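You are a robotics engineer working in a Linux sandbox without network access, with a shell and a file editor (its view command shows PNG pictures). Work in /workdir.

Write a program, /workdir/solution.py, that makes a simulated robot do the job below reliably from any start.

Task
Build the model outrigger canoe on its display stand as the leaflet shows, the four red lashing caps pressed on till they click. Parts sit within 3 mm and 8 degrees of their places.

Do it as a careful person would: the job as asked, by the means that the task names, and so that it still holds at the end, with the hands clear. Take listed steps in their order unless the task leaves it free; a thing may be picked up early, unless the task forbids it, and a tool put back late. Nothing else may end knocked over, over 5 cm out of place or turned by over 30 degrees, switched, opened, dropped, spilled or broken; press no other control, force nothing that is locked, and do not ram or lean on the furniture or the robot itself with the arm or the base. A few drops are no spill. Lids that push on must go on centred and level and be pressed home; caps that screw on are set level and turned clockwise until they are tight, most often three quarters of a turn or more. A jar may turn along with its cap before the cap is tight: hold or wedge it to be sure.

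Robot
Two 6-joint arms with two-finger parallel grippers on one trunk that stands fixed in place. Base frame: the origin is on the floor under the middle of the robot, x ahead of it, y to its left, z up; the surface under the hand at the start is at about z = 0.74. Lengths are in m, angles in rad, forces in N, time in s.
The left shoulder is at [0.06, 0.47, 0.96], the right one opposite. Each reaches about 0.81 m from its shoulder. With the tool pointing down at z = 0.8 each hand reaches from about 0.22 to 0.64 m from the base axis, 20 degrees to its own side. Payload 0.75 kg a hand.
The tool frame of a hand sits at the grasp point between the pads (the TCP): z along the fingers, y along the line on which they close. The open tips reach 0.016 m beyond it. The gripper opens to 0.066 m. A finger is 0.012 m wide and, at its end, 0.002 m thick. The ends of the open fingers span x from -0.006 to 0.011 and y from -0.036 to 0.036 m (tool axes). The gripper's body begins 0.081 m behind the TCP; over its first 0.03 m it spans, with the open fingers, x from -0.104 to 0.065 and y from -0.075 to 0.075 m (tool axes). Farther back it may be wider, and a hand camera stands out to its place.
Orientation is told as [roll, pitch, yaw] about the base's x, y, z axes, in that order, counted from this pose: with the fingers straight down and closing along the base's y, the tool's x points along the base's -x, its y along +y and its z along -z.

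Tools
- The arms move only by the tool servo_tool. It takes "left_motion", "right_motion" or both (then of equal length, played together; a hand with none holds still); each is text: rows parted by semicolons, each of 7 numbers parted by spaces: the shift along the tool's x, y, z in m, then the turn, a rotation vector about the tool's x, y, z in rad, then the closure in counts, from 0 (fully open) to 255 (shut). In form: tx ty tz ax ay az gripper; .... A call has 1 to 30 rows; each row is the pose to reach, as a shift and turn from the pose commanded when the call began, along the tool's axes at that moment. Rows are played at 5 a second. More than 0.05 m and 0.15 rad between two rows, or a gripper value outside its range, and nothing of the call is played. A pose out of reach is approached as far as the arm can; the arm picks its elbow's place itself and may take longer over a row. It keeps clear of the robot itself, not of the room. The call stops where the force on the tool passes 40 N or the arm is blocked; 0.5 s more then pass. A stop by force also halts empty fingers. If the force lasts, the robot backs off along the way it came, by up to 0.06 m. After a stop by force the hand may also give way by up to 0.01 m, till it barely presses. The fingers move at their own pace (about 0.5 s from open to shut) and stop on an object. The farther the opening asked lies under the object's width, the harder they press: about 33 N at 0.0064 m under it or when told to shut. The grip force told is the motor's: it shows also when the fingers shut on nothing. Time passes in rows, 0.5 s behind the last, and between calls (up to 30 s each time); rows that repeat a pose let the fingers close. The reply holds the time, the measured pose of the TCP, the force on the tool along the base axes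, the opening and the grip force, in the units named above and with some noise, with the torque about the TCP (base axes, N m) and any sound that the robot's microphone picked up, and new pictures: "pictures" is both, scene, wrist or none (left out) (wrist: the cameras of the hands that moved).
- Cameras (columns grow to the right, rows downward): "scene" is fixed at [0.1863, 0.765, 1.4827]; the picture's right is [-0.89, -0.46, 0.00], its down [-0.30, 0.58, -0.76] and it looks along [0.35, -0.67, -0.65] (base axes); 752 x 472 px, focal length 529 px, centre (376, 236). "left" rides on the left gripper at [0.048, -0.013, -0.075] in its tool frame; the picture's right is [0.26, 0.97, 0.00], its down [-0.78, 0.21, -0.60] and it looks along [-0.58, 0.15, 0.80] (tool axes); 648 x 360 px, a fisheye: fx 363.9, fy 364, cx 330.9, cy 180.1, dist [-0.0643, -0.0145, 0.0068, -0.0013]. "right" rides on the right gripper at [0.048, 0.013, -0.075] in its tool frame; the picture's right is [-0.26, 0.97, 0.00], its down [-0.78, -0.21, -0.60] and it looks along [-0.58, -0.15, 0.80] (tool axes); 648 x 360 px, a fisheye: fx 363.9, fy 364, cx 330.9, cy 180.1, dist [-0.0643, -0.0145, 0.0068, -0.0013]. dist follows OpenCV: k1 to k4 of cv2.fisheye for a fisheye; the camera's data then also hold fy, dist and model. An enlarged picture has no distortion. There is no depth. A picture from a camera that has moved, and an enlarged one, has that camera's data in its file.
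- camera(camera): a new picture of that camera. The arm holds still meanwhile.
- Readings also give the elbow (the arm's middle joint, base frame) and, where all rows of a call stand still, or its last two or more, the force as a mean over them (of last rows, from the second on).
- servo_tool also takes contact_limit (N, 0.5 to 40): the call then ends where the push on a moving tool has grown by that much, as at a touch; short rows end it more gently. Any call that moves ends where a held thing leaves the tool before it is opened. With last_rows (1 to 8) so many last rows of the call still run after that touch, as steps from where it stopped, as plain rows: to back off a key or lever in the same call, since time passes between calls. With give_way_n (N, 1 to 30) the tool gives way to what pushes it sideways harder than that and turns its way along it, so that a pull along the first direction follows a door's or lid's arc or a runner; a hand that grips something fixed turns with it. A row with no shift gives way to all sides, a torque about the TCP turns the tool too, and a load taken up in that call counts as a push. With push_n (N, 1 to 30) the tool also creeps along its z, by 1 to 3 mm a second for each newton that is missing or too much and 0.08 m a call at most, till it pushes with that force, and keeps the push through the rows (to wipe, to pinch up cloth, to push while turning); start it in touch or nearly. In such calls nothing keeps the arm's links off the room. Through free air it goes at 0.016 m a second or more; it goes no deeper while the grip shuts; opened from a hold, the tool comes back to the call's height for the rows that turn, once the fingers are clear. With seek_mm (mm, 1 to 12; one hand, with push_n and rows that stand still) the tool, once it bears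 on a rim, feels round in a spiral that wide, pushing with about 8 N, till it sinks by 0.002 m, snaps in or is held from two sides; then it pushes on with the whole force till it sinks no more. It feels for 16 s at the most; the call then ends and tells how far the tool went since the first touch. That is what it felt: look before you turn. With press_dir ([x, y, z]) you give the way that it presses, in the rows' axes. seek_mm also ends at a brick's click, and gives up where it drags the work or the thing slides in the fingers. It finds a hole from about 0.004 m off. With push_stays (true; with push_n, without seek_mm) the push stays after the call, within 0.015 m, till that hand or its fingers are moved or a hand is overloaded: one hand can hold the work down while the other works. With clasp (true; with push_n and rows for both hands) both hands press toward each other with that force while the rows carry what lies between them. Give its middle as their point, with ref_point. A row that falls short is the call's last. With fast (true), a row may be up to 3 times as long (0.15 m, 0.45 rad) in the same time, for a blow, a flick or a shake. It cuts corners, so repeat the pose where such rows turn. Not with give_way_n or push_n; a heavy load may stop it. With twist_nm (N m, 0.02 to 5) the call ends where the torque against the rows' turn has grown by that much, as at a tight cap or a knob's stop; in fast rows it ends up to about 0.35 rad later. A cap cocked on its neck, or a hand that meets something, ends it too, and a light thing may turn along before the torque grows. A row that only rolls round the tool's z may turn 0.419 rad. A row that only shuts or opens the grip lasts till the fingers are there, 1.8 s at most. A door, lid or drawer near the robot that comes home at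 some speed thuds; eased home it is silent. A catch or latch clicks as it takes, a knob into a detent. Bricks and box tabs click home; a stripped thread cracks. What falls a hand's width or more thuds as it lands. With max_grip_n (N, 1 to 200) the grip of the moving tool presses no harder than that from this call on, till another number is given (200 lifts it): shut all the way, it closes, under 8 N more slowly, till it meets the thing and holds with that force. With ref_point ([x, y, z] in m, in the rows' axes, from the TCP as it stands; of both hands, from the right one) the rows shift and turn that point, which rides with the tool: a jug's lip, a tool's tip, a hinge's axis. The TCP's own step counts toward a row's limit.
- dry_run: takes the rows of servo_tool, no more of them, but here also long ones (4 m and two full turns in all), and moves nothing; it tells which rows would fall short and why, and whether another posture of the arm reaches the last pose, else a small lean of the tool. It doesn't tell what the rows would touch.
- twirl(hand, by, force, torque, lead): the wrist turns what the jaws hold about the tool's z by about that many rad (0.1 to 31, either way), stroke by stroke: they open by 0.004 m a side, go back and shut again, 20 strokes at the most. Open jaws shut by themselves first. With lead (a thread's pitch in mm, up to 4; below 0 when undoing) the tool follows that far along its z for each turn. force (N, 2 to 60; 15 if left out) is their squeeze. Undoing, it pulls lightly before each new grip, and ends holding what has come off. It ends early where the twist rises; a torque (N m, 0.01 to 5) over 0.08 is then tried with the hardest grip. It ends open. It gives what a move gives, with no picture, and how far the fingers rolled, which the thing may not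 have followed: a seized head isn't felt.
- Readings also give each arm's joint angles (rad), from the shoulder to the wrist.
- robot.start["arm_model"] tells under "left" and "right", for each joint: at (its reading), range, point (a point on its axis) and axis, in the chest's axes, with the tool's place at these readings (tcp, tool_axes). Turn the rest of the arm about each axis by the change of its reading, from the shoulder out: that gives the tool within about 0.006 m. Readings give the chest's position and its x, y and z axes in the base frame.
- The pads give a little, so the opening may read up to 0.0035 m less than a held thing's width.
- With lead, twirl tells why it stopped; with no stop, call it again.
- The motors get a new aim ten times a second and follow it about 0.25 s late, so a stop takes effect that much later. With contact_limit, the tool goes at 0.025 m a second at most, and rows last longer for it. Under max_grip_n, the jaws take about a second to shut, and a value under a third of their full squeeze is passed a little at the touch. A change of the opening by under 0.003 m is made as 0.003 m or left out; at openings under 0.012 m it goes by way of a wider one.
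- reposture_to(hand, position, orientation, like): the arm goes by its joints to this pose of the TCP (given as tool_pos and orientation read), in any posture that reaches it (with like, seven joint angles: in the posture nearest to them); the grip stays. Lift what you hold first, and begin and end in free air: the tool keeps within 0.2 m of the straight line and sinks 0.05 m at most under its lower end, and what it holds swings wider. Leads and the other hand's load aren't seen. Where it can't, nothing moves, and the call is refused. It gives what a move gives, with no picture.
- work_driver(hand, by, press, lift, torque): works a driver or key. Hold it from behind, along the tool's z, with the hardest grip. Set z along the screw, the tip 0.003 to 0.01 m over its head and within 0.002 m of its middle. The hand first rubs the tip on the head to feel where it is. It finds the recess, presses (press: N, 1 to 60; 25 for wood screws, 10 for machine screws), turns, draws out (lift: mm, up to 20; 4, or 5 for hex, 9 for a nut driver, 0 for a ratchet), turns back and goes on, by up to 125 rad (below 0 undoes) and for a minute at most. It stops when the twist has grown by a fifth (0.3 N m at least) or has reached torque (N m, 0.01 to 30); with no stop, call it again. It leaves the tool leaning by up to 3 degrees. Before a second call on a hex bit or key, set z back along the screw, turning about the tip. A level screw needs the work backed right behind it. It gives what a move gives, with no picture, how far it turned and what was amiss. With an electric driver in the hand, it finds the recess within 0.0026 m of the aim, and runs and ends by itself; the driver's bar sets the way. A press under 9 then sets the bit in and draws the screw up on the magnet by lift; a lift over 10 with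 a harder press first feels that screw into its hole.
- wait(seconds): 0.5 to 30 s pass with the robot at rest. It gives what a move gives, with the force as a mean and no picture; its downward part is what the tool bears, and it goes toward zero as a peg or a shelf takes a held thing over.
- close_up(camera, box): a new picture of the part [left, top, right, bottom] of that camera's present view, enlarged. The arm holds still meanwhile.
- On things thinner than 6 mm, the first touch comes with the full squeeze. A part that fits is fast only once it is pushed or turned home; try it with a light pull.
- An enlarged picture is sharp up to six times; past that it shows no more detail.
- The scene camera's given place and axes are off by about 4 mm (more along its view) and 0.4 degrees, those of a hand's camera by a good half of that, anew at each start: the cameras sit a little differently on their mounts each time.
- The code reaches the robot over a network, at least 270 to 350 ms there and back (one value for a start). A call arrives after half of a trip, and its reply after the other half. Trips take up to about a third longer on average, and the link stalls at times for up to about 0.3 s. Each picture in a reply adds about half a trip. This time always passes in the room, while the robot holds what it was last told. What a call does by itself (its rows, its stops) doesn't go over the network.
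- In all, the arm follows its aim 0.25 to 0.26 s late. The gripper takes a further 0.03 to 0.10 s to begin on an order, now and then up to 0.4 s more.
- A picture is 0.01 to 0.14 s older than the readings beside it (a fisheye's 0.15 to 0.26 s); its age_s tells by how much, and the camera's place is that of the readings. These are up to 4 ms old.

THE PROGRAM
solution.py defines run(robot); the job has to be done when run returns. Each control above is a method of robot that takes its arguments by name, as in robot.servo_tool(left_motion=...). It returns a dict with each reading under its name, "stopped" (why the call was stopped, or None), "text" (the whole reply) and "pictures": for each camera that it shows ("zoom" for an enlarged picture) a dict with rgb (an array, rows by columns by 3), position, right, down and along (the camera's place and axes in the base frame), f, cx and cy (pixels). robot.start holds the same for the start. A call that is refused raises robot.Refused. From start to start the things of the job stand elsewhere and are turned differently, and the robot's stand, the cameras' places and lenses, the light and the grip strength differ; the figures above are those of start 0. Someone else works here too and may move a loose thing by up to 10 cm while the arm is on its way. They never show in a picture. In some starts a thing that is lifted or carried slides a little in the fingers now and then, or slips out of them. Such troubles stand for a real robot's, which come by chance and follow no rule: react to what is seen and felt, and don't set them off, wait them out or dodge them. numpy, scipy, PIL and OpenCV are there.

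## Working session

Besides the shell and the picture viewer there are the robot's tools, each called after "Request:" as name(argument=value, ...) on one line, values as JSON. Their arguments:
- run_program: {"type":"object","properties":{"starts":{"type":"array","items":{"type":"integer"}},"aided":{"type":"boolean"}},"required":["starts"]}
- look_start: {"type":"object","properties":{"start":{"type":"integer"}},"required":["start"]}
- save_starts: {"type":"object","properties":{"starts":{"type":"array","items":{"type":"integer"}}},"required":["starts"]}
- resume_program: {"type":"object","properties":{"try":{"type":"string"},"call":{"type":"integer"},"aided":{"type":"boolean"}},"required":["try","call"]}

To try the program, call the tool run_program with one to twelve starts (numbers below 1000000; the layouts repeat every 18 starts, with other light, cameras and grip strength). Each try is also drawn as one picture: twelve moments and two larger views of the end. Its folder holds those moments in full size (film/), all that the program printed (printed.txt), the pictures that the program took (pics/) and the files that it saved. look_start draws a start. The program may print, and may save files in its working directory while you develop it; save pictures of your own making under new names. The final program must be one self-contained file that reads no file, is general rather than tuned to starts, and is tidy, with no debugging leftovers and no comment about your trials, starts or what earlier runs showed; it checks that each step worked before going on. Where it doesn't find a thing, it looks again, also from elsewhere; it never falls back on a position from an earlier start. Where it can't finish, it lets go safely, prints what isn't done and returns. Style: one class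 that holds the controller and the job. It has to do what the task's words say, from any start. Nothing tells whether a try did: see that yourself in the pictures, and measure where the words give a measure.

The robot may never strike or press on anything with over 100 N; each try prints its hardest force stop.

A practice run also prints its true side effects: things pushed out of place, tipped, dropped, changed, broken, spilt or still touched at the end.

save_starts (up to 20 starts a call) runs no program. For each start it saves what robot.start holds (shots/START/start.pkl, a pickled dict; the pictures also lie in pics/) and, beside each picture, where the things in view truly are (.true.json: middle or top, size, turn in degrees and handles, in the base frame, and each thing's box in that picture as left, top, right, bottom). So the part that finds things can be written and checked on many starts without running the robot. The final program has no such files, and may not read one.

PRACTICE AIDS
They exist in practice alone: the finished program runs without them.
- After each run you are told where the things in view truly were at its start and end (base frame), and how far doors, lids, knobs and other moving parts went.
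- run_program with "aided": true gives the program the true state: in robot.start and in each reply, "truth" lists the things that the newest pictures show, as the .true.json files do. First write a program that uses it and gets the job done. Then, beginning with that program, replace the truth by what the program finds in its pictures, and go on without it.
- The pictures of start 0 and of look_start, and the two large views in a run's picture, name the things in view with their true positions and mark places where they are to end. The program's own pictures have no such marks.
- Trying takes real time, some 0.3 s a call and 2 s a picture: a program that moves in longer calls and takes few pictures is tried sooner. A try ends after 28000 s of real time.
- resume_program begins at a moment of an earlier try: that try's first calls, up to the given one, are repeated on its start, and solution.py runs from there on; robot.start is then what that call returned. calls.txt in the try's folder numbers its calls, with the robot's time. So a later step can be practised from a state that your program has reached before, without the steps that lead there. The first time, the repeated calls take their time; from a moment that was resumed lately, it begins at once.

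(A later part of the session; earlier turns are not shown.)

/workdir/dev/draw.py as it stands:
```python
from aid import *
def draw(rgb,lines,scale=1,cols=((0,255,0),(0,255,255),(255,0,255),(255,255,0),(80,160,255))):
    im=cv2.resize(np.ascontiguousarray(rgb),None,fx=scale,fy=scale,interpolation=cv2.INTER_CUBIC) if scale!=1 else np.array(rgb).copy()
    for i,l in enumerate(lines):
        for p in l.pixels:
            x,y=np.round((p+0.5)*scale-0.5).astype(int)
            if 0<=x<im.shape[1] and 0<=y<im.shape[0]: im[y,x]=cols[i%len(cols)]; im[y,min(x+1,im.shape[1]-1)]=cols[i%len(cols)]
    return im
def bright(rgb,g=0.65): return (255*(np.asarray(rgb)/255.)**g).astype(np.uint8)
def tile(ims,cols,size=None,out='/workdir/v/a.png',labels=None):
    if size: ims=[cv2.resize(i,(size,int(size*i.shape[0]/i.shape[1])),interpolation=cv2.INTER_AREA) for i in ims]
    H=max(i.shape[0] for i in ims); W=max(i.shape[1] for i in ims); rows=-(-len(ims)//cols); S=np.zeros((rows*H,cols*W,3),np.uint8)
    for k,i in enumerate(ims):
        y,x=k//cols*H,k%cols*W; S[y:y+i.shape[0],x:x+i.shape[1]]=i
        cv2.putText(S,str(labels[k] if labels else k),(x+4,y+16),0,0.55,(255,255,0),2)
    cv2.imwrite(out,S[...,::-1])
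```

```bash
cd /workdir; export OMP_NUM_THREADS=1; sed -n 1,60p src/shapes.py; cd dev; python devkit.py 046_start57 "(1276,1278)" 3 640
```

```text
from forms import *


def stand_shape():
    board, thick = 12, 3.8
    pieces = [box(-150, 150, -175 / 2, 175 / 2, 0, board, "blue")]
    for s in (-1, 1):
        for x, y, outer, low, high, bed, top in ((60, 55.0, 28.2, 20.5, 23.6, 24.8, 34.0), (50, -61.5, 18.5, 10.1, 18.0, 25.2, 35.1)):
            x0, x1 = s * x - thick, s * x + thick
            pieces.append(box(x0, x1, y - outer, y + outer, board, bed, "dark"))
            pieces += [loft([oblong(x0, x1, y + k * low, y + k * outer, bed), oblong(x0, x1, y + k * high, y + k * outer, top)], "dark") for k in (-1, 1)]
        x, y, radius, top = s * 128.3, -5.3, 9.3, 30.3
        pieces += [lathe(x, y, [(radius, board), (radius, top)]), mark(circle(x, y, top, 4.0))]
    return shape(*pieces)


def hull_shape():
    deck, beam, well, notch = 39.4, 23.4, (68.7, 14.3), 7.2
    stations = [(70, beam, 0), (110, 21.8, 0), (140, 19.4, 1.1), (165, 16.2, 4.8), (185, 13.0, 14.7), (205, 7.3, 25.5)]
    pieces = [boat(stations, [(0.64, 0), (0.89, 0.29), (1, 1)], deck, "rust"), mark(oblong(-well[0], well[0], -well[1], well[1], deck))]
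    for (x, a, b), s in itertools.product(((128, 4.5, 4.5), (178, 7.1, 3.6)), (-1, 1)):
        pieces.append(mark(oblong(s * x - a, s * x + a, -b, b, deck)))
    pieces += [peg(x, 3.0, deck, 59, "pale") for x in (-85, 85)]
    for x, j, k in itertools.product((-46, 0, 46), (-1, 1), (-1, 1)):
        pieces.append(mark([(x + j * notch, k * well[1], deck), (x + j * notch, k * beam, deck)], closed=False))
    return shape(*pieces, cuts=[(x - 7, x + 7, -30, 30, 38, 42) for x in (-46, 0, 46)])


def float_shape():
    deck, post, top = 17.8, 5.7, 39.0
    stations = [(90, 10.5, 0), (115, 9.5, 0), (135, 6.8, 5.4), (150, 2.5, 11.5)]
    pieces = [boat(stations, [(0.72, 0), (0.95, 0.19), (1, 0.74), (0.71, 1)], deck, "pale")]
    for x in (-85, 85):
        pieces += [lathe(x, 0, [(post, deck), (post, top)], "dark"), peg(x, 3.0, top, 59, "pale")]
    return shape(*pieces)


def seat_shape():
    half, length, key, step, top = 7.0, 26.0, 14.1, 9.2, 21.5
    return shape(box(-half, half, -length, length, step, top, "pale"), box(-half, half, -key, key, 0, step, "pale"))


def boom_shape():
    half, length, edge, top, hole = 7.1, 74.9, 8.8, 9.5, 3.3
    return shape(box(-half, half, -length, length, 0, edge, "orange"), peg(0, 2.8, top, 19, "pale"), *[mark(circle(0, y, top, hole)) for y in (-58, 58)])


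def cap_shape():
    return shape(lathe(0, 0, [(6.6, 0), (7.8, 1.4), (7.8, 14.6)], "red"))


def platform_shape():
    length, half, edge, top, hole = 98.0, 23.0, 8.0, 8.8, 3.1
    return shape(box(-length, length, -half, half, 0, edge, "yellow"), *[peg(x, 2.7, top, 19, "dark") for x in (-36, 36)],
                 *[mark(circle(x, 0, top, hole)) for x in (-85, 85)])


def tiki_shape():
    profile = [(10.7, 0), (9.8, 14.0), (10.7, 18.3), (7.9, 23.7), (11.0, 28.6), (10.9, 41.3), (8.0, 47.3)]
    eye, level, mouth, arms, elbow = 4.8, 37.9, 30.5, 13.8, 8.6
```

View /workdir/v/a.png

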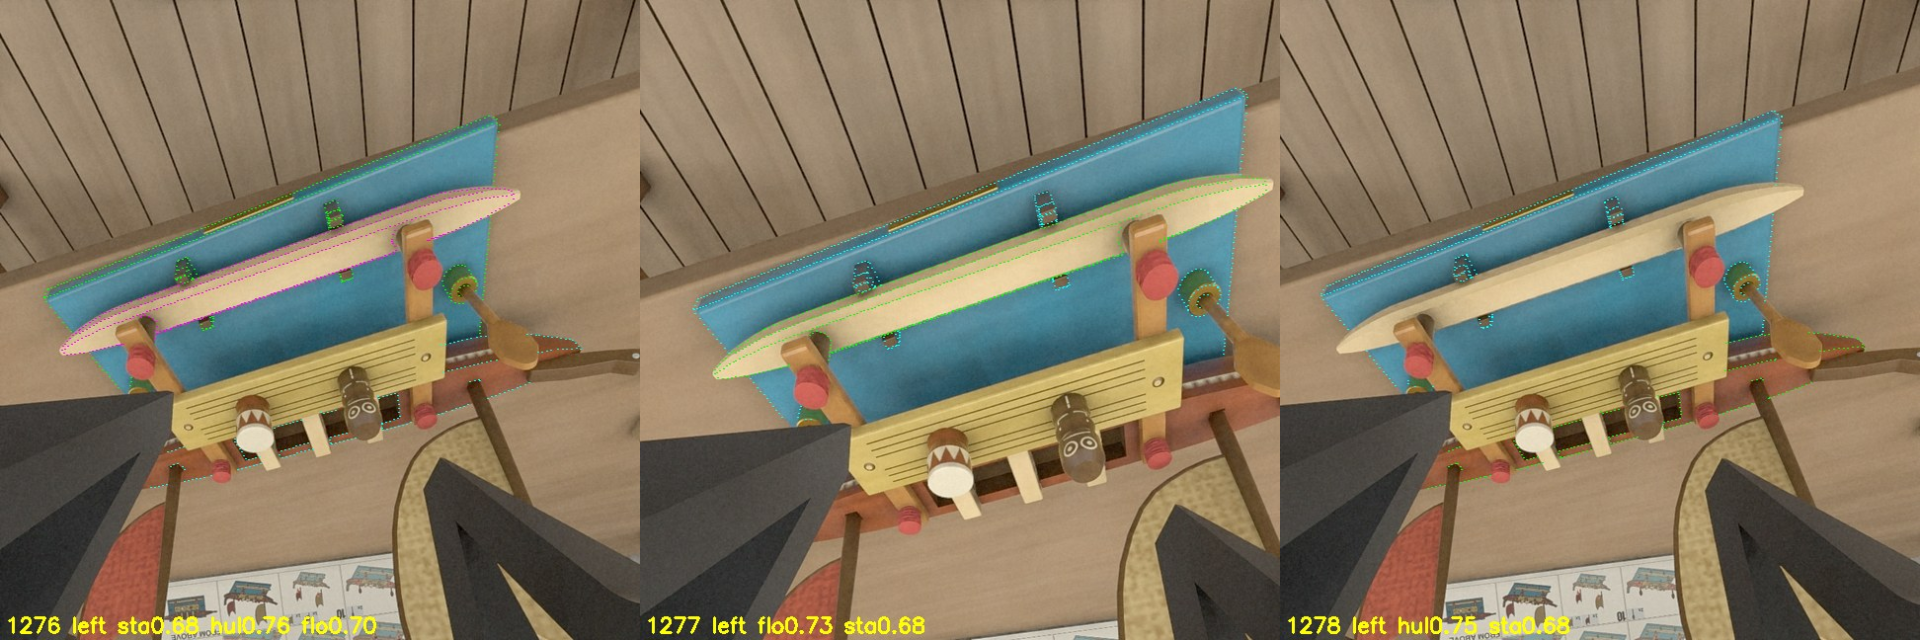

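```bash
cd /workdir; sed -n 352,577p runs/046_start57/log.txt | cut -c1-150 | grep -v "sighted\|plan\|grip \|trimmed" | head -170
```

```text
[741 1312s]   face right [-0.087  0.996 -0.   ] 24 348 -12
[741 1312s] SETBACK Setback('the tiki does not sit right')
[745 1318s]   insp [0.73 0.81] [0.73 0.85] rel [  1.6  -0.4   0.3   0.1   0.  -14.6]
[756 1340s]   insp [0.77 0.87] [ nan 0.81] rel [ -0.6  -0.3   6.9   0.3   0.3 -13.7]
[756 1340s]   drawn 6 -0.7
[759 1342s]   insp [0.78 0.87] [ nan 0.79] rel [  0.3  -0.4  13.3   0.1   0.1 -13.7]
[759 1342s]   drawn 12 -0.9
[765 1353s]   insp [0.76 0.87] [0.68 0.77] rel [-2.1  1.5 26.5  0.2  0.1 -0.1]
[768 1358s]   insp [0.76 0.87] [0.67 0.78] rel [-2.7  1.8 25.6  0.2  0.3 -0.1]
[772 1362s]   insp [0.76 0.87] [0.71 0.8 ] rel [ 0.4  1.7 14.9  0.1 -0.3 -0.1]
[774 1366s]   down 6.5 [-1.8 -0.3  5.1 -0.6  0.6  0. ] 5.1
[775 1367s]   down 2.5 [-0.8  1.   3.5  0.3  0.1  0.1] 3.5
[776 1368s]   down -1.5 [ 0.2 -0.4  0.   0.1 -0.1  0.2] 0.0
[778 1368s]   insp [0.75 0.86] [0.74 0.8 ] rel [ 0.5 -0.4  0.3  0.  -0.1  0. ]
[782 1373s]   insp [0.78 0.87] [0.74 0.78] rel [ 1.  -0.4  0.5 -0.1 -0.3 -0.5]
[785 1382s]   face left [-0.399 -0.917 -0.   ] 8 132 4
[788 1393s]   face right [ 0.101  0.995 -0.   ] 31 0 -10
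[788 1393s] ----- 14 drum
[801 1427s]   insp [0.78 0.85] [0.68 0.79] rel [ 4.3 -1.1 31.1  0.2  0.2  0.4]
[805 1431s]   insp [0.8  0.87] [0.62 0.36] rel [ 0.2  0.8 11.2 -0.   0.1  0.4]
[811 1448s]   insp [0.79 0.87] [0.7  0.73] rel [-1.   0.4 27.5  0.3  0.3 -0.1]
[814 1453s]   insp [0.78 0.87] [0.72 0.77] rel [-1.2  0.2 26.1  0.1  0.4  0.2]
[818 1456s]   insp [0.78 0.87] [0.68 0.76] rel [-0.9 -0.2 12.  -0.4 -0.2  0. ]
[821 1462s]   down 6.5 [-0.8 -0.3  7.1 -0.8 -0.  -0.3] 7.1
[822 1464s]   down 2.5 [-1.7 -0.1 -0.2 -0.3  0.3  0.2] -0.2
[824 1464s]   insp [0.78 0.87] [0.75 0.78] rel [-1.5 -0.3 -0.  -0.4  0.2  0.1]
[828 1468s]   insp [0.78 0.87] [0.74 0.78] rel [-1.4 -0.3  0.  -0.6  0.3 -0.2]
[828 1468s] ----- 15 prow
[828 1468s] park small_sail
[828 1468s] park large_sail
[841 1515s]   REGAIN large_sail [0.72 0.66] [0.72 0.66] [ -1.4  -0.4  -1.5  -3.3  26.7 -34.7]
[873 1578s]   REGAIN small_sail [0.78 0.68] [0.74 0.73] [  1.   -1.   -0.1   2.1 -14.5  40.9]
[901 1638s]   REGAIN prow [0.71 0.69] [0.73 0.7 ] [   1.7   -1.7    0.9  -45.6 -134.4   -6.8]
[915 1669s]   REGAIN prow [0.72 0.72] [0.66 0.67] [  2.5  -0.    0.2   3.5 -30.5  11.1]
[927 1695s]   REGAIN prow [0.75 0.7 ] [0.74 0.7 ] [  0.3  -0.3  -0.3  12.4 -10.7 -16.2]
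[929 1695s]   insp [0.69 0.79] [0.68 0.82] rel [ 0.5 -2.7 34.8  0.5 -0.9 -0.6]
[933 1700s]   insp [0.69 0.77] [0.68 0.82] rel [-0.3  1.1 17.7  0.3  0.3  0.1]
[938 1706s]   insp [0.71 0.76] [0.7 0.8] rel [ 0.8 -1.  12.4 -0.4  0.6 -0.1]
[938 1706s]   down 11.7 [ 0.3 -0.3 13.3 -0.1  0.4 -0.1] 12.4
[941 1709s]   insp [0.72 0.78] [0.71 0.79] rel [-0.7  0.2  7.6 -0.  -0.1  0.1]
[941 1709s]   down 7.7 [-0.8  0.2  7.9  0.   0.1 -0.1] 7.6
[944 1712s]   insp [0.72 0.78] [0.68 0.79] rel [-0.1  0.1  2.9  0.2 -0.1  0.3]
[944 1712s]   down 3.7 [-0.2  0.4  2.7  0.3 -0.1  0.2] 2.9
[947 1715s]   insp [0.72 0.79] [0.7  0.81] rel [ 0.3  0.3  0.3  0.3 -0.   0.4]
[947 1715s]   down -0.3 [-0.2  1.   0.1  0.3  0.  -0.2] 0.3
[949 1715s]   insp [0.72 0.79] [0.63 0.81] rel [-0.   0.4  0.5  0.2  0.   0.4]
[953 1721s]   REGAIN prow [0.78 0.76] [0.78 0.76] [ -0.4   0.5   1.1  19.8 -61.7 -18.5]
[955 1721s]   insp [0.77 0.78] [0.74 0.82] rel [-0.3  0.2  0.9  1.  -3.5 -0.2]
[955 1721s] ----- 16 stern
[968 1758s]   REGAIN stern [0.72 0.8 ] [0.72 0.8 ] [-1.  -0.1 -1.4 11.2  0.5  2.2]
[980 1782s]   REGAIN stern [0.73 0.75] [0.73 0.76] [  0.6   0.5   0.2   2.9 -22.7   0.9]
[982 1782s]   insp [0.64 0.82] [0.64 0.82] rel [ 0.  -4.2 31.7 -0.6  1.1  0.1]
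[986 1788s]   insp [0.64 0.78] [0.63 0.81] rel [ 0.5 -0.3 20.   0.2  0.  -0.1]
[991 1794s]   insp [0.72 0.78] [0.7  0.79] rel [ 0.7 -0.4 11.5 -0.4  0.2  0.3]
[991 1794s]   down 11.7 [ 1.  -1.  11.7 -0.5 -0.3  0.1] 11.5
[994 1796s]   insp [0.76 0.78] [0.68 0.76] rel [ 1.   0.3  7.2 -0.1 -0.3  0.1]
[994 1796s]   down 7.7 [ 0.4 -0.1  7.4 -0.1 -0.1  0.2] 7.2
[997 1799s]   insp [0.72 0.8 ] [0.73 0.74] rel [ 0.6  0.2  2.9 -0.1  0.   0. ]
[997 1799s]   down 3.7 [-0.   0.5  3.1  0.  -0.   0.1] 2.9
[1000 1802s]   insp [0.75 0.8 ] [0.71 0.76] rel [ 0.7  0.2  0.2 -0.1 -0.  -0.2]
[1000 1802s]   down -0.3 [ 0.2  0.4  0.1 -0.   0.1  0. ] 0.2
[1002 1802s]   insp [0.75 0.8 ] [0.71 0.76] rel [ 0.7  0.2  0.3 -0.1  0.  -0.2]
[1006 1809s]   REGAIN stern [0.73 0.79] [0.73 0.79] [ 1.1  0.3  0.7  5.9 58.1  1.9]
[1008 1809s]   insp [0.73 0.79] [0.71 0.76] rel [ 2.1  0.4  0.8  0.2  3.4 -0.1]
[1008 1809s] ----- 17 paddle
[1020 1843s]   REGAIN paddle [0.75 0.7 ] [0.75 0.69] [  3.1   0.1   0.2  -0.4 -10.9   6.2]
[1022 1843s]   insp [nan 0.8] [0.54 0.72] rel [ 1.6  1.  28.4 -0.3 -0.5  0.4]
[1025 1851s]   insp [ nan 0.79] [0.59 0.69] rel [ 1.3  0.6 26.4 -0.4 -0.9  0.6]
[1029 1855s]   insp [ nan 0.77] [0.6  0.67] rel [-0.3 -0.2 20.5 -0.1  0.  -0.1]
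[1036 1866s]   down 12.8 [-1.2 -1.7 12.2 -0.6  0.8 -0.8] 12.2
[1037 1868s]   down 8.8 [-0.3 -0.3  9.7  0.3  0.  -0.5] 9.7
[1038 1869s]   down 4.8 [-0.9 -0.5  4.3 -0.2  0.2  0.1] 4.3
[1039 1870s]   down 0.8 [-0.1 -0.2 -1.  -0.2  0.1  0.2] -1.0
[1041 1870s]   insp [ nan 0.79] [0.63 0.72] rel [ 2.8  0.7 -1.4  0.1 -1.3 -0.1]
[1045 1875s]   REGAIN paddle [0.71 0.7 ] [0.7  0.71] [-1.1  0.   0.5 -0.8 18.9  4.9]
[1047 1875s]   insp [0.63 0.8 ] [0.62 0.73] rel [ 1.4  0.2 -1.5  0.  -0.1  0.1]
[1047 1875s] ----- 18 paddle
[1061 1914s]   REGAIN paddle [0.72 0.82] [0.63 0.8 ] [-0.1 -0.1 -0.4  1.5 -7.8  1.1]
[1063 1914s]   insp [0.65 0.82] [0.75 0.79] rel [ 2.1 -1.6 33.9 -0.2 -0.   0.6]
[1067 1920s]   insp [0.68 0.79] [0.74 0.78] rel [-0.9 -0.8 20.2 -0.2  0.3  0.3]
[1073 1930s]   down 12.8 [-1.4 -1.3 12.3 -0.6  0.6  0.2] 12.3
[1074 1931s]   down 8.8 [-0.1  0.4  8.7 -0.   0.1  0.1] 8.7
[1075 1932s]   down 4.8 [-0.4 -0.4  4.2  0.   0.1  0. ] 4.2
[1076 1933s]   down 0.8 [-0.3  0.2  0.4 -0.   0.1  0.1] 0.4
[1078 1933s]   insp [0.66 0.78] [0.73 0.78] rel [ 0.2  0.6  1.1  0.6 -0.8  0.8]
[1082 1938s]   REGAIN paddle [0.66 0.68] [0.64 0.69] [ -0.   -0.3  -1.4   5.  -45.9 -21. ]
[1084 1938s]   insp [0.64 0.8 ] [0.6  0.77] rel [ 0.1  0.2 -0.5  0.9 -3.4 -0.1]
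[1084 1938s] ----- 19 large_sail
[1099 1974s]   REGAIN large_sail [0.31 0.7 ] [0.66 0.72] [ -0.9  -1.    1.2  17.2  87.  336. ]
[1114 2004s]   REGAIN large_sail [0.63 0.65] [0.67 0.68] [ 2.4  1.1 -2.3  2.3 11.6 32.2]
[1116 2004s]   insp [0.6  0.83] [0.58 0.8 ] rel [-3.   1.2 31.5  0.   0.8  2.1]
[1120 2009s]   insp [0.61 0.86] [0.43 0.51] rel [ 0.3  0.7 21.8  0.  -0.3 -0. ]
[1122 2009s]   REGAIN large_sail [0.66 0.69] [0.59 0.6 ] [ -0.2  -1.2   1.5   8.8  -4.3 -11. ]
[1124 2009s]   insp [0.63 0.85] [0.58 0.51] rel [ 1.2  0.3 23.7  0.4 -0.6 -0.7]
[1129 2018s]   insp [0.53 0.86] [0.56 0.7 ] rel [-2.8 -0.4  6.8 -1.3 -0.9 -0. ]
[1129 2018s]   down 10.5 [-2.2 -1.2  8.4 -1.2  0.5  0.2] 6.8
[1132 2021s]   insp [0.67 0.84] [0.74 0.56] rel [ 0.3  0.1  5.9 -0.2 -0.9  0.1]
[1132 2021s]   down 6.5 [-0.2  0.6  6.6  0.1 -0.2  0.3] 5.9
[1135 2024s]   insp [0.68 0.82] [0.69 0.7 ] rel [-0.4 -0.3 -0.5 -0.2 -0.9 -0.2]
[1135 2024s]   down 2.5 [-0.2  0.7  0.8  0.1  0.1  0. ] -0.5
[1137 2024s]   insp [0.69 0.85] [0.64 0.54] rel [-0.2 -0.2  0.3 -0.3 -0.5  0. ]
[1141 2030s]   REGAIN large_sail [0.61 0.7 ] [0.58 0.66] [ 1.4 -0.7  2.1 -5.9 72.7 -7.5]
[1143 2030s]   insp [0.51 0.83] [0.52 0.76] rel [ 0.9 -0.1  2.5 -0.5  3.9 -0.3]
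[1143 2030s] SETBACK Setback('the large_sail does not sit right')
[1147 2037s]   REGAIN large_sail [0.73 0.75] [0.73 0.76] [ -0.    0.4  -2.7   4.3 -15.5  11. ]
[1149 2037s]   insp [0.69 0.76] [0.6 0.8] rel [ 0.4  0.  -0.1 -0.3  3.2  0.5]
[1149 2037s] ----- 20 small_sail
[1162 2067s]   REGAIN small_sail [0.55 0.54] [0.77 0.74] [   2.1    2.1    1.3  -17.  -150.   256.5]
[1165 2073s]   REGAIN small_sail [0.36] [0.67] [  -0.8   -0.6    0.1  -16.3 -221.   288.1]
[1170 2084s] SETBACK Setback('the fingers did not close on the small_sail')
[1170 2084s] ROUTE [0.771 0.436 1.622 0.892 0.776 0.245] [ 0.76   0.101  1.921  1.447  0.74  -0.309] [np.float64(0.006720322862447542), 0.03] 7 7
[1175 2100s]   REGAIN small_sail [0.22 0.43] [0.45 0.49] [-0.  -0.3  0.2 -0.7  0.4  1.1]
[1175 2100s] SETBACK Setback("the small_sail can't be made out in the hand")
[1180 2118s]   REGAIN small_sail [0.52 0.34] [0.71 0.44] [  -2.8   -1.3    0.5  -55.7 -376.5  118. ]
[1196 2160s]   REGAIN small_sail [0.27 0.56] [0.31 0.82] [  -0.2   -1.1   -3.7    5.2   27.6 -156.8]
[1199 2164s]   REGAIN small_sail [0.2] [0.69] [ -1.8  -0.8   1.7 -28.3 -91.1 565.1]
[1210 2204s]   REGAIN small_sail [0.57 0.84] [0.58 0.84] [ 0.9  0.3 -1.7  3.   6.4 -4. ]
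[1212 2204s]   insp [0.61 0.83] [0.63 0.62] rel [-0.6 -2.8 28.1 -0.3  0.2  0. ]
[1216 2209s]   insp [0.56 0.77] [0.26 0.43] rel [-0.6 -0.6 16.7 -0.2 -0.   0. ]
[1218 2209s]   REGAIN small_sail [0.58 0.73] [0.57 0.69] [ 1.8 -0.3 -2.2  0.3 -1.7  4.5]
[1220 2209s]   insp [0.59 0.84] [0.59 0.72] rel [ 1.5  0.3 14.3  0.1 -0.   0.1]
[1226 2220s]   insp [0.6  0.75] [0.53 0.76] rel [-0.5 -2.3 12.3  0.1 -0.6  0.6]
[1226 2220s]   down 10.5 [ 0.9 -1.2 11.6 -0.5 -0.5  0.5] 12.3
[1229 2223s]   insp [0.62 0.77] [0.48 0.76] rel [-2.7 -0.9 12.8  0.7 -0.1  0. ]
[1229 2223s]   down 6.5 [-1.7  0.3 11.4  0.1  0.3 -0. ] 12.8
[1231 2223s]   insp [0.63 0.74] [0.49 0.63] rel [-1.  -0.7 12.7  0.1 -0.5  1.8]
[1233 2223s]   REGAIN small_sail [0.59 0.77] [0.53 0.75] [  0.4   0.3   1.4  -0.7   5.7 -27.4]
[1235 2223s]   insp [0.6  0.74] [0.55 0.73] rel [-1.7 -0.8 13.9  0.1 -0.2  0.3]
[1237 2223s]   insp [0.64 0.81] [0.58 0.77] rel [-2.3 -0.8 14.6  0.7 -0.6  0.4]
[1242 2235s]   REGAIN small_sail [0.6  0.81] [0.6  0.81] [-0.3  0.2 -0.1  4.6  3.7  3.2]
[1244 2235s]   insp [0.61 0.83] [0.61 0.79] rel [ 0.3 -1.8 33.2 -0.2  0.2  0.1]
[1247 2240s]   insp [0.62 0.84] [0.63 0.72] rel [ 0.3 -1.6 33.3 -0.1  0.3  0.1]
[1251 2244s]   insp [0.59 0.82] [0.57 0.69] rel [-0.5 -0.7 17.4  0.1 -0.  -0. ]
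[1256 2250s]   insp [0.38 0.8 ] [0.64 0.66] rel [-0.2 -1.6  8.2 -0.4  0.7 -0.1]
[1256 2250s]   down 10.5 [ 1.6 -1.6  8.2 -0.7 -0.5 -0.1] 8.2
[1259 2253s]   insp [0.6  0.84] [0.7  0.69] rel [-0.2  0.2  8.9  0.4  0.3  0.4]
[1259 2253s]   down 6.5 [-0.4 -0.2  8.4  0.   0.   0.3] 8.9
[1262 2256s]   insp [0.65 0.81] [0.67 0.68] rel [ 0.  -0.1  1.5  0.2  0.1  0.1]
[1262 2256s]   down 2.5 [ 0.2 -0.6  1.6 -0.3 -0.3 -0. ] 1.5
[1265 2259s]   insp [0.63 0.8 ] [0.69 0.64] rel [-0.3  0.3  0.1  0.1  0.5  0. ]
[1265 2259s]   down -1.5 [-0.5  0.3 -0.6 -0.1  0.2 -0.1] 0.1
[1267 2259s]   insp [0.54 0.83] [0.69 0.63] rel [-0.1  0.8  0.3  0.2  0.7  1. ]
[1271 2265s]   REGAIN small_sail [0.53 0.82] [0.45 0.75] [ -0.   -0.6  -0.6 -10.8  43.6  -3.6]
[1273 2265s]   insp [0.51 0.86] [0.63 0.69] rel [-0.   0.6 -0.3 -0.5  3.3  0.8]
[1277 2276s] review float 0.73 [-0.9  0.   1.4 -0.1  0.4 -0.6]
```

```bash
cd /workdir; sed -n 72,85p runs/046_start67/log.txt | cut -c1-150; sed -n 158,316p runs/046_start67/log.txt | cut -c1-150 | grep -v "sighted\|grip \|trimmed"
```

```text
[84 143s] ----- 1 float
[84 143s] plan 1.56 left [0. 0. 9.] [-0.588  0.    -0.809] None
[86 149s]   sighted float [0.782]
[88 152s]   sighted float [0.794 0.802 0.788]
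[91 157s] grip float left 19.6 20.6
[97 177s]   REGAIN float [0.77 0.78] [0.76 0.78] [  0.5   1.2   0.7 -13.2   2.5   0. ]
[99 177s]   insp [0.75 0.71] [0.78 0.68] rel [ 0.6 -1.4 28.3 -0.6 -0.4 -0.1]
[103 182s]   insp [0.77 0.66] [0.76 0.66] rel [ 1.  -1.3 12.7  0.  -0.5  0.2]
[105 186s]   trimmed 2 [ 0.7  0.4  0.   0.3 -0.5  0.3] 2.2
[106 187s]   down 8.5 [ 1.8 -0.5  6.2  0.  -0.7 -0. ] 6.9
[107 189s]   down 4.5 [ 0.6  0.4  4.9 -0.3 -0.1 -0. ] 5.0
[108 190s]   down 0.5 [-0.6  0.3 -0.1 -0.   0.4 -0.1] 0.2
[110 190s]   insp [0.77 0.59] [0.76 0.59] rel [-0.5 -0.  -0.8 -0.3  0.  -0.1]
[114 196s]   insp [0.78 0.65] [0.8  0.61] rel [-0.5  0.1 -0.8  0.1  0.1 -0.1]
[254 508s] SETBACK Setback('the fingers did not close on the stand')
[254 508s] examine [398.  22. 748.] ['stand']
[255 508s]   try stand [0.757 0.954 0.984]
[256 508s] confirm scene stand [np.float64(0.74)] [407.  23. 758.]
[258 512s] recheck stand True True
[258 512s] drag 2.78 -> 0.60
[269 533s] drag 1.40 -> 0.60
[280 552s] drag 1.06 -> 0.67
[280 552s] plan 0.74 right [23.  0. 25.] [-0.407  0.    -0.914] None
[287 573s]   REGAIN hull [0.74 0.67] [0.73 0.68] [  0.6   0.7  -0.5   1.9 -12.4  -2.9]
[289 573s]   insp [0.75 0.68] [0.8  0.69] rel [ 0.5  0.4 24.7 -0.2 -1.  -0. ]
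[293 579s]   insp [0.74 0.64] [0.78 0.68] rel [ 2.6 -1.3 10.8 -0.5 -0.6 -0. ]
[299 588s]   down 8.5 [ 2.4 -1.9  5.1 -0.4 -0.4  0.2] 5.6
[300 589s]   down 4.5 [ 0.4 -0.1  4.3 -0.  -0.2  0.3] 4.4
[301 590s]   down 0.5 [ 0.1 -0.5 -0.8  0.  -0.   0.3] -0.8
[303 590s]   insp [0.74 0.72] [0.77 0.65] rel [ 0.5 -0.  -0.2  0.1  0.   0.2]
[307 595s]   insp [0.76 0.7 ] [0.75 0.65] rel [ 0.5 -0.1 -0.2  0.2  0.   0.2]
[307 595s] park boom
[307 595s] plan 0.00 right [ 0. 52.  6.] [ 0.  0. -1.] None
[321 625s] drag 0.85 -> 0.62
[321 625s] ----- 3 seat
[321 625s] plan 0.16 right [ 0.   0.  16.5] [ 0.208  0.    -0.978] None
[333 651s]   insp [0.68 0.76] [0.51 0.77] rel [-2.8  0.5 30.3 -0.1  1.7 -0. ]
[337 655s]   insp [0.76 0.76] [0.57 0.75] rel [-0.6 -0.5 18.5 -0.1 -0.6  0.2]
[345 667s]   down 9.7 [ 1.8 -0.7 10.4 -0.   0.4 -0.3] 10.4
[346 669s]   down 5.7 [ 2.1 -0.9  3.9 -0.2 -0.1 -0. ] 3.9
[347 670s]   down 1.7 [ 0.3  0.2  1.7 -0.  -0.1  0.1] 1.7
[348 671s]   down -2.3 [-0.8  0.3 -1.   0.1  0.3 -0. ] -1.0
[350 671s]   insp [0.82 0.8 ] [0.8 0.8] rel [ 0.2 -0.2 -0.1 -0.1 -2.9 -0. ]
[354 676s]   insp [0.77 0.78] [0.72 0.78] rel [ 0.2 -0.1 -0.  -0.4 -2.6 -0.1]
[354 676s] ----- 4 seat
[354 676s] plan 0.41 right [ 0.   0.  16.5] [ 0.407  0.    -0.914] None
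[367 708s]   insp [0.64 0.78] [0.72 0.81] rel [ 1.5 -2.2 28.5 -0.2 -0.2 -0. ]
[371 711s]   insp [0.68 0.76] [0.61 0.56] rel [ 0.5 -1.  16.7 -0.   0.4 -0.2]
[374 717s]   down 9.7 [ 1.2 -1.6  9.2 -0.4 -0.3  0.2] 9.2
[375 718s]   down 5.7 [ 0.9 -0.8  4.4 -0.2 -0.3  0.2] 4.4
[376 719s]   down 1.7 [ 1.1 -1.  -0.2 -0.3 -0.5  0.2] -0.2
[378 719s]   insp [0.73 0.78] [0.81 0.82] rel [-0.3 -0.6 -0.1 -0.2  0.1  0.1]
[382 724s]   insp [0.81 0.75] [0.69 0.81] rel [-0.3 -0.5 -0.3 -0.2  0.6  0. ]
[382 724s] ----- 5 seat
[382 724s] plan 1.83 right [ 0.   0.  16.5] [ 0.588  0.    -0.809] None
[398 762s]   insp [0.73 0.78] [0.62 0.75] rel [ 1.  -2.5 32.7 -0.1 -1.6 -0.3]
[402 766s]   insp [0.75 0.75] [0.61 0.72] rel [ 0.7 -0.1 16.5  0.1  0.  -0.3]
[404 770s]   down 9.7 [ 0.7 -0.9 10.9  0.1  0.1  0.2] 10.9
[405 772s]   down 5.7 [-0.9  0.4  6.  -0.2 -0.1 -0. ] 6.0
[406 773s]   down 1.7 [-1.2 -0.   4.  -0.1  0.5  0.1] 4.0
[407 774s]   down -2.3 [-1.7  0.2  3.9 -0.1  0.6 -0.3] 3.9
[408 777s]   wiggle 1 [ 0.3 -0.   2.6 -0.   0.  -0. ] 2.6
[409 780s]   wiggle 1.8 [ 0.7 -0.4  2.7 -0.  -0.3 -0.2] 2.7
[410 783s]   wiggle 2.6 [ 0.5 -1.   3.1 -0.1 -0.   0.3] 3.1
[412 783s]   insp [0.74 0.75] [0.7  0.77] rel [ 0.4 -0.6  4.8 -0.1 -0.3  0.2]
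[413 786s]   down 1.3 [ 0.7 -0.8  5.1  0.  -0.3  0.2] 5.1
[414 789s]   wiggle 1 [ 0.4 -1.   2.4 -0.2 -0.2  0.2] 2.4
[415 790s]   down -1.6 [-0.3  0.4  1.   0.2  0.1  0. ] 1.0
[419 793s]   insp [0.8  0.79] [0.71 0.77] rel [ 0.3  0.6 -0.2  0.1 -1.  -0.1]
[419 793s] ----- 6 boom
[419 793s] plan 0.04 right [0. 0. 6.] [ 0.  0. -1.] None
[433 823s]   REGAIN boom [0.72 0.78] [0.77 0.76] [-0.1  0.3 -0.1 24.7 -1.4  1.8]
[435 823s]   insp [0.72 0.8  0.24] [0.73 0.81 0.11] rel [ 0.6 -0.1 38.5  0.3 -1.5  0.5]
[440 838s]   REGAIN boom [0.75 0.7 ] [0.74 0.69] [-0.3  0.3 -0.4 -5.5 -4.  -4.4]
[442 838s]   insp [0.73 0.81 0.16] [0.7  0.82 0.06] rel [ 2.8  0.4 42.5 -0.   0.9 -0.3]
[447 851s]   REGAIN boom [0.75 0.78] [0.72 0.77] [-0.   0.1 -0.2 -8.6 -4.1 -0.4]
[449 851s]   insp [0.73 0.81 0.23] [0.76 0.78 0.15] rel [-0.5 -0.1 39.3  0.   0.2  0.2]
[453 859s]   REGAIN boom [0.73 0.74] [0.71 0.74] [-0.4  0.6 -0.2 -6.  -2.8 -2. ]
[455 859s]   insp [0.76 0.81 0.28] [0.75 0.79 0.06] rel [-0.5  1.  39.4  0.1  0.1 -0.1]
[459 865s]   insp [0.74 0.8  0.4 ] [0.74 0.82 0.08] rel [ 2.1 -1.2 22.  -0.3 -0.3 -0.3]
[464 878s]   REGAIN boom [0.78 0.79] [0.78 0.79] [-0.3 -0.1  0.5  4.  16.8 -7.1]
[466 878s]   insp [0.77 0.76 0.13] [0.78 0.77 0.17] rel [ 2.7  0.7 37.3 -0.9 -0.  -0.4]
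[470 891s]   REGAIN boom [0.75 0.72] [0.75 0.73] [  0.2   0.8  -0.3  10.3 -15.5   2.3]
[472 891s]   insp [0.75 0.81 0.16] [0.72 0.81 0.09] rel [ 0.9 -3.5 35.1 -1.3 -0.9  0.6]
[476 906s]   REGAIN boom [0.78 0.8 ] [0.78 0.79] [ 0.1  0.5  1.  -7.6 16.1 -8.4]
[478 906s]   insp [0.79 0.72 0.08] [0.75 0.77 0.19] rel [ 3.3  1.3 35.6 -0.9 -1.  -0.9]
[483 922s]   REGAIN boom [0.72 0.68] [0.76 0.68] [ -0.1   0.7  -0.3  15.4 -16.5   4. ]
[485 922s]   insp [0.72 0.81 0.14] [0.68 0.81 0.07] rel [ 1.6 -2.9 36.8 -1.  -1.3  0.7]
[489 932s]   REGAIN boom [0.76 0.73] [0.71 0.73] [ 0.1 -0.2  0.3  5.2 -1.7 -0.7]
[491 932s]   insp [0.74 0.81 0.2 ] [0.72 0.79 0.25] rel [ 0.7  1.  43.8  0.4 -0.2 -0. ]
[495 938s]   insp [0.76 0.81 0.48] [0.73 0.78 0.3 ] rel [ 0.9  0.4 22.7 -0.2  0.  -0.2]
[500 945s]   REGAIN boom [0.76 0.76] [0.77 0.76] [ -0.6   0.    0.1 -16.9   2.7  -2.1]
[502 945s]   insp [0.73 0.82 0.16] [0.74 0.8  0.09] rel [-0.8 -0.1 39.8  0.3  1.3  0.5]
[506 952s]   REGAIN boom [0.76 0.79] [0.72 0.79] [ 0.1 -0.  -0.1 12.5 -4.  -3. ]
[508 952s]   insp [0.74 0.8  0.26] [0.75 0.78 0.18] rel [ 0.1  0.1 39.5 -0.  -0.7 -0.1]
[512 961s]   REGAIN boom [0.73 0.75] [0.68 0.73] [-0.1  0.5 -0.2 -6.  -2.   0. ]
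[514 961s]   insp [0.75 0.79 0.16] [0.72 0.81 0.08] rel [ 1.1  0.9 42.5 -0.2  0.4 -0.1]
[518 970s]   REGAIN boom [0.76 0.74] [0.69 0.75] [-0.  -0.  -0.1  7.3 -4.5  1.8]
[520 970s]   insp [0.72 0.81 0.24] [0.72 0.79 0.26] rel [-0.5  0.2 40.   0.1 -0.3  0.1]
[524 981s]   REGAIN boom [0.74 0.72] [0.74 0.72] [  1.6  -0.8   0.4 -16.4  19.5 -12.8]
[526 981s]   insp [0.77 0.83 0.09] [0.73 0.78 0.23] rel [-0.9  4.1 38.5 -0.7 -0.9 -0.6]
[530 988s]   insp [0.78 0.74 0.1 ] [0.71 0.79 0.23] rel [ 1.4 -0.2 20.4 -0.1  0.3 -0.1]
[536 998s]   down 15.9 [ 0.7 -0.4 16.7 -0.1 -0.2 -0.1] 16.8
[537 999s]   down 11.9 [ 0.9 -0.7 10.3 -0.3 -0.4 -0.1] 10.6
[538 1000s]   down 7.9 [ 0.8 -0.9  5.7 -0.1 -0.1  0. ] 5.8
[539 1001s]   down 3.9 [ 0.7 -0.7  2.6 -0.1 -0.1  0.1] 2.7
[540 1002s]   down -0.1 [ 0.2 -0.4 -0.1 -0.1  0.  -0.1] -0.0
[542 1002s]   insp [0.8  0.74 0.2 ] [0.7  0.8  0.22] rel [-0.3  0.4  0.5  0.4  0.8  0.2]
[546 1007s]   insp [0.65 0.81 0.07] [0.4  0.77 0.24] rel [-0.9  1.  -0.1  2.3  2.  -0.1]
[548 1007s]   REGAIN boom [0.67 0.64] [0.75 0.72] [ 1.3 -0.8 -3.2 63.  -7.7  5.6]
[550 1007s]   insp [0.73 0.74 0.11] [0.72 0.8  0.26] rel [-0.5  1.  -2.8  6.1  1.1  0.3]
[550 1007s] SETBACK Setback('the boom does not sit right')
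[554 1017s]   insp [0.75 0.75 0.31] [0.76 0.78 0.14] rel [-0.2  0.7 -3.1  6.3  0.1  0.2]
[554 1017s] plan 0.05 right [0. 0. 6.] [ 0.  0. -1.] None
[563 1032s]   insp [0.75 0.82 0.3 ] [0.78 0.8  0.29] rel [-0.7  1.2  5.1  6.5 -0.2 -0.4]
[563 1032s]   drawn 6 0.0
[566 1035s]   insp [0.75 0.83 0.4 ] [0.74 0.8  0.07] rel [-0.7  1.9 15.9  1.5 -1.  -0.6]
[566 1035s]   drawn 12 -0.6
[569 1038s]   insp [0.72 0.83 0.52] [0.77 0.77 0.18] rel [-0.   0.  17.3  6.4 -0.8 -0.9]
[569 1038s]   drawn 18 0.7
[575 1052s]   REGAIN boom [0.76 0.75] [0.77 0.77] [ 1.4  0.3 -0.1  4.9 -3.5 -3.6]
[577 1052s]   insp [0.78 0.74 0.03] [0.73 0.73 0.17] rel [-1.1  0.1 38.5  0.2  0.5 -0.6]
[581 1058s]   REGAIN boom [0.75 0.74] [0.75 0.76] [ 0.   0.1 -0.2 -3.8  0.8 -2.5]
[583 1058s]   insp [0.78 0.7  0.1 ] [0.75 0.78 0.25] rel [ 0.8  0.3 38.4  0.  -0.5 -0. ]
[587 1067s]   REGAIN boom [0.75 0.75] [0.76 0.76] [ 0.2 -0.1 -0.3 12.2 -2.4 -0.2]
[589 1067s]   insp [0.78 0.74 0.09] [0.75 0.8  0.02] rel [ 1.2 -0.4 41.9  0.1  0.8 -0.1]
[593 1075s]   REGAIN boom [0.76 0.72] [0.73 0.73] [ 0.1  0.  -0.1 -4.6  3.7 -0.1]
[595 1075s]   insp [0.78 0.65 0.09] [0.71 0.75 0.26] rel [-0.2 -1.  37.6 -0.2 -0.5  0.1]
[599 1081s]   REGAIN boom [0.76 0.74] [0.74 0.74] [-0.1  0.1 -0.  -2.4 -1.4 -0.7]
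[601 1081s]   insp [0.78 0.72 0.09] [0.76 0.77 0.24] rel [-0.2 -1.1 41.2  0.2 -0.3  0.2]
[605 1087s]   insp [0.76 0.7  0.1 ] [0.73 0.77 0.25] rel [ 0.3 -0.1 20.8 -0.2 -0.  -0. ]
[613 1099s]   down 15.9 [ 0.  -0.8 17.   0.1 -0.2  0. ] 17.1
[614 1100s]   down 11.9 [ 1.  -0.6 10.5 -0.2 -0.3  0.1] 10.7
[615 1101s]   down 7.9 [ 1.2 -0.5  6.4 -0.3 -0.4  0.2] 6.7
[616 1102s]   down 3.9 [ 0.6 -0.2  2.8 -0.1 -0.3  0.2] 2.9
[617 1103s]   down -0.1 [ 0.2 -0.3  0.1 -0.1 -0.1 -0.1] 0.2
[619 1103s]   insp [0.75 0.59 0.2 ] [0.72 0.78 0.22] rel [-0.   0.4  0.   1.2  0.5 -0. ]
[623 1108s]   insp [0.69 0.82 0.17] [0.41 0.77 0.25] rel [-0.5  0.7  0.2  2.   1.3 -0.3]
[625 1108s]   REGAIN boom [0.7  0.63] [0.77 0.71] [ 0.2 -0.1 -3.  67.  31.4  7.9]
[627 1108s]   insp [0.75 0.79 0.18] [0.73 0.76 0.25] rel [-0.6  1.1 -2.6  6.   2.   0.1]
[627 1108s] SETBACK Setback('the boom does not sit right')
```

```bash
cd /workdir; sed -n 86,166p runs/046_start67/log.txt | cut -c1-190; export OMP_NUM_THREADS=1; cd dev; ls ../runs/046_start67/o | awk -F. '$1+0>150 && $1+0<285' | tr '\n' ' '
```

```text
[114 196s] ----- 2 hull
[114 196s] park tiki
[114 196s] plan 0.02 left [ 0.  0. 35.] [ 0.  0. -1.] None
[116 205s]   sighted tiki [0.711]
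[118 207s]   sighted tiki [0.7   0.801 0.745]
[120 210s] grip tiki left 19.4 21.6
[123 218s]   sighted tiki [0.654]
[128 226s]   sighted tiki [0.684]
[128 226s] park cap
[128 226s] plan 0.04 right [0.  0.  9.5] [ 0.208  0.    -0.978] None
[130 235s]   sighted cap [0.852]
[132 237s]   sighted cap [0.78  0.731 0.802]
[134 241s] grip cap right 14.1 15.6
[137 249s]   sighted cap [0.806]
[142 257s]   sighted cap [0.857]
[142 257s] plan 3.61 right [23.  0. 25.] [-0.407  0.    -0.914] None
[145 273s]   sighted hull [0.784]
[147 275s]   sighted hull [0.791 0.748 0.798]
[150 280s] grip hull right 46.1 45.5
[153 291s] drag 12.00 -> 0.94
[155 298s]   sighted stand [0.677]
[157 301s]   sighted stand [0.692 0.812 0.775]
[162 309s] grip stand left 37.2 37.0
   !! 163 servo_tool {'stopped in row 6 (left hand)': 'the force on the tool passed its limit at 40 N (the readings are from after the stop); the commanded pose is now the measured one', 'st
[163 311s] SETBACK Setback('the left hand was stopped: stopped in row 6 (left hand): the force on the tool passed its limit at 40 N (the readings are from after the stop); the commanded pose
[166 316s] examine [648. 103. 748.] ['stand']
[167 316s]   try stand [0.581 0.894 0.984]
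[168 316s] confirm scene stand [np.float64(0.69)] [655. 110. 757.]
[171 326s] recheck stand True True
[171 326s] drag 12.07 -> 0.89
[174 335s]   sighted stand [0.676]
[176 338s]   sighted stand [0.713 0.808 0.775]
[181 347s] grip stand left 37.2 37.0
   !! 182 servo_tool {'stopped in row 6 (left hand)': 'the force on the tool passed its limit at 40 N (the readings are from after the stop); the commanded pose is now the measured one', 'st
[182 349s] SETBACK Setback('the left hand was stopped: stopped in row 6 (left hand): the force on the tool passed its limit at 40 N (the readings are from after the stop); the commanded pose
[185 354s] examine [648. 103. 748.] ['stand']
[186 354s]   try stand [0.613 0.892 1.   ]
[187 354s] confirm scene stand [np.float64(0.7)] [649. 102. 758.]
[190 364s] recheck stand True True
[190 364s] drag 12.06 -> 0.89
[192 372s]   sighted stand [0.702]
[194 376s]   sighted stand [0.716 0.822 0.775]
[198 382s] grip stand left 37.2 37.0
   !! 199 servo_tool {'stopped in row 5 (left hand)': 'the force on the tool passed its limit at 40 N (the readings are from after the stop); the commanded pose is now the measured one', 'st
[199 384s] SETBACK Setback('the left hand was stopped: stopped in row 5 (left hand): the force on the tool passed its limit at 40 N (the readings are from after the stop); the commanded pose
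[202 389s] examine [648. 103. 748.] ['stand']
[203 389s]   try stand [0.607 0.884 0.984]
[204 389s] confirm scene stand [np.float64(0.71)] [649. 101. 758.]
[207 399s] recheck stand True True
[207 399s] drag 12.07 -> 0.88
[210 412s]   sighted stand [0.691]
[212 415s]   sighted stand [0.709 0.785 0.775]
[214 419s] grip stand left 37.2 37.0
   !! 215 servo_tool {'stopped in row 4 (left hand)': 'the force on the tool passed its limit at 40 N (the readings are from after the stop); the commanded pose is now the measured one', 'st
[215 421s] SETBACK Setback('the left hand was stopped: stopped in row 4 (left hand): the force on the tool passed its limit at 40 N (the readings are from after the stop); the commanded pose
[218 426s] examine [648. 103. 748.] ['stand']
[219 426s]   try stand [0.632 0.901 0.984]
[220 426s] confirm scene stand [np.float64(0.69)] [649. 101. 758.]
[223 436s] recheck stand True True
[223 436s] drag 12.06 -> 0.88
[226 446s]   sighted stand [0.686]
[228 449s]   sighted stand [0.723 0.799 0.771]
[233 457s] grip stand left 37.2 37.0
[240 482s] SETBACK Setback('the stand is not where it was dragged')
[240 482s] examine [395.  38. 748.] ['stand']
[241 482s]   try stand [0.72  0.9   0.938]
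[242 482s] confirm scene stand [np.float64(0.69)] [400.  27. 757.]
[244 488s] recheck stand True True
[244 488s] drag 2.59 -> 0.63
[246 491s]   sighted stand [0.642]
[248 493s]   sighted stand [0.57  0.829 0.771]
[252 504s] grip stand left 50.0 37.0
[254 508s] SETBACK Setback('the fingers did not close on the stand')
[254 508s] examine [398.  22. 748.] ['stand']
[255 508s]   try stand [0.757 0.954 0.984]
[256 508s] confirm scene stand [np.float64(0.74)] [407.  23. 758.]
[258 512s] recheck stand True True
[258 512s] drag 2.78 -> 0.60
[260 517s]   sighted stand [0.722]
[262 519s]   sighted stand [0.677 0.799 0.762]
[264 522s] grip stand left 37.2 37.0
0155.jpg 0157.jpg 0168.jpg 0171.jpg 0174.jpg 0176.jpg 0187.jpg 0190.jpg 0192.jpg 0194.jpg 0204.jpg 0207.jpg 0210.jpg 0212.jpg 0220.jpg 0223.jpg 0226.jpg 0228.jpg 0240.jpg 0241.jpg 0242.jpg 0244.jpg 0246.jpg 0248.jpg 0255.jpg 0256.jpg 0258.jpg 0260.jpg 0262.jpg 0269.jpg 0271.jpg 0273.jpg 0280.jpg 
```

```bash
cd /workdir/dev; export OMP_NUM_THREADS=1; python devkit.py 046_start67 "[155,168,187,220,228,240,242,246,248,256,262,280]" 4 480
```

```text
(no output)
```

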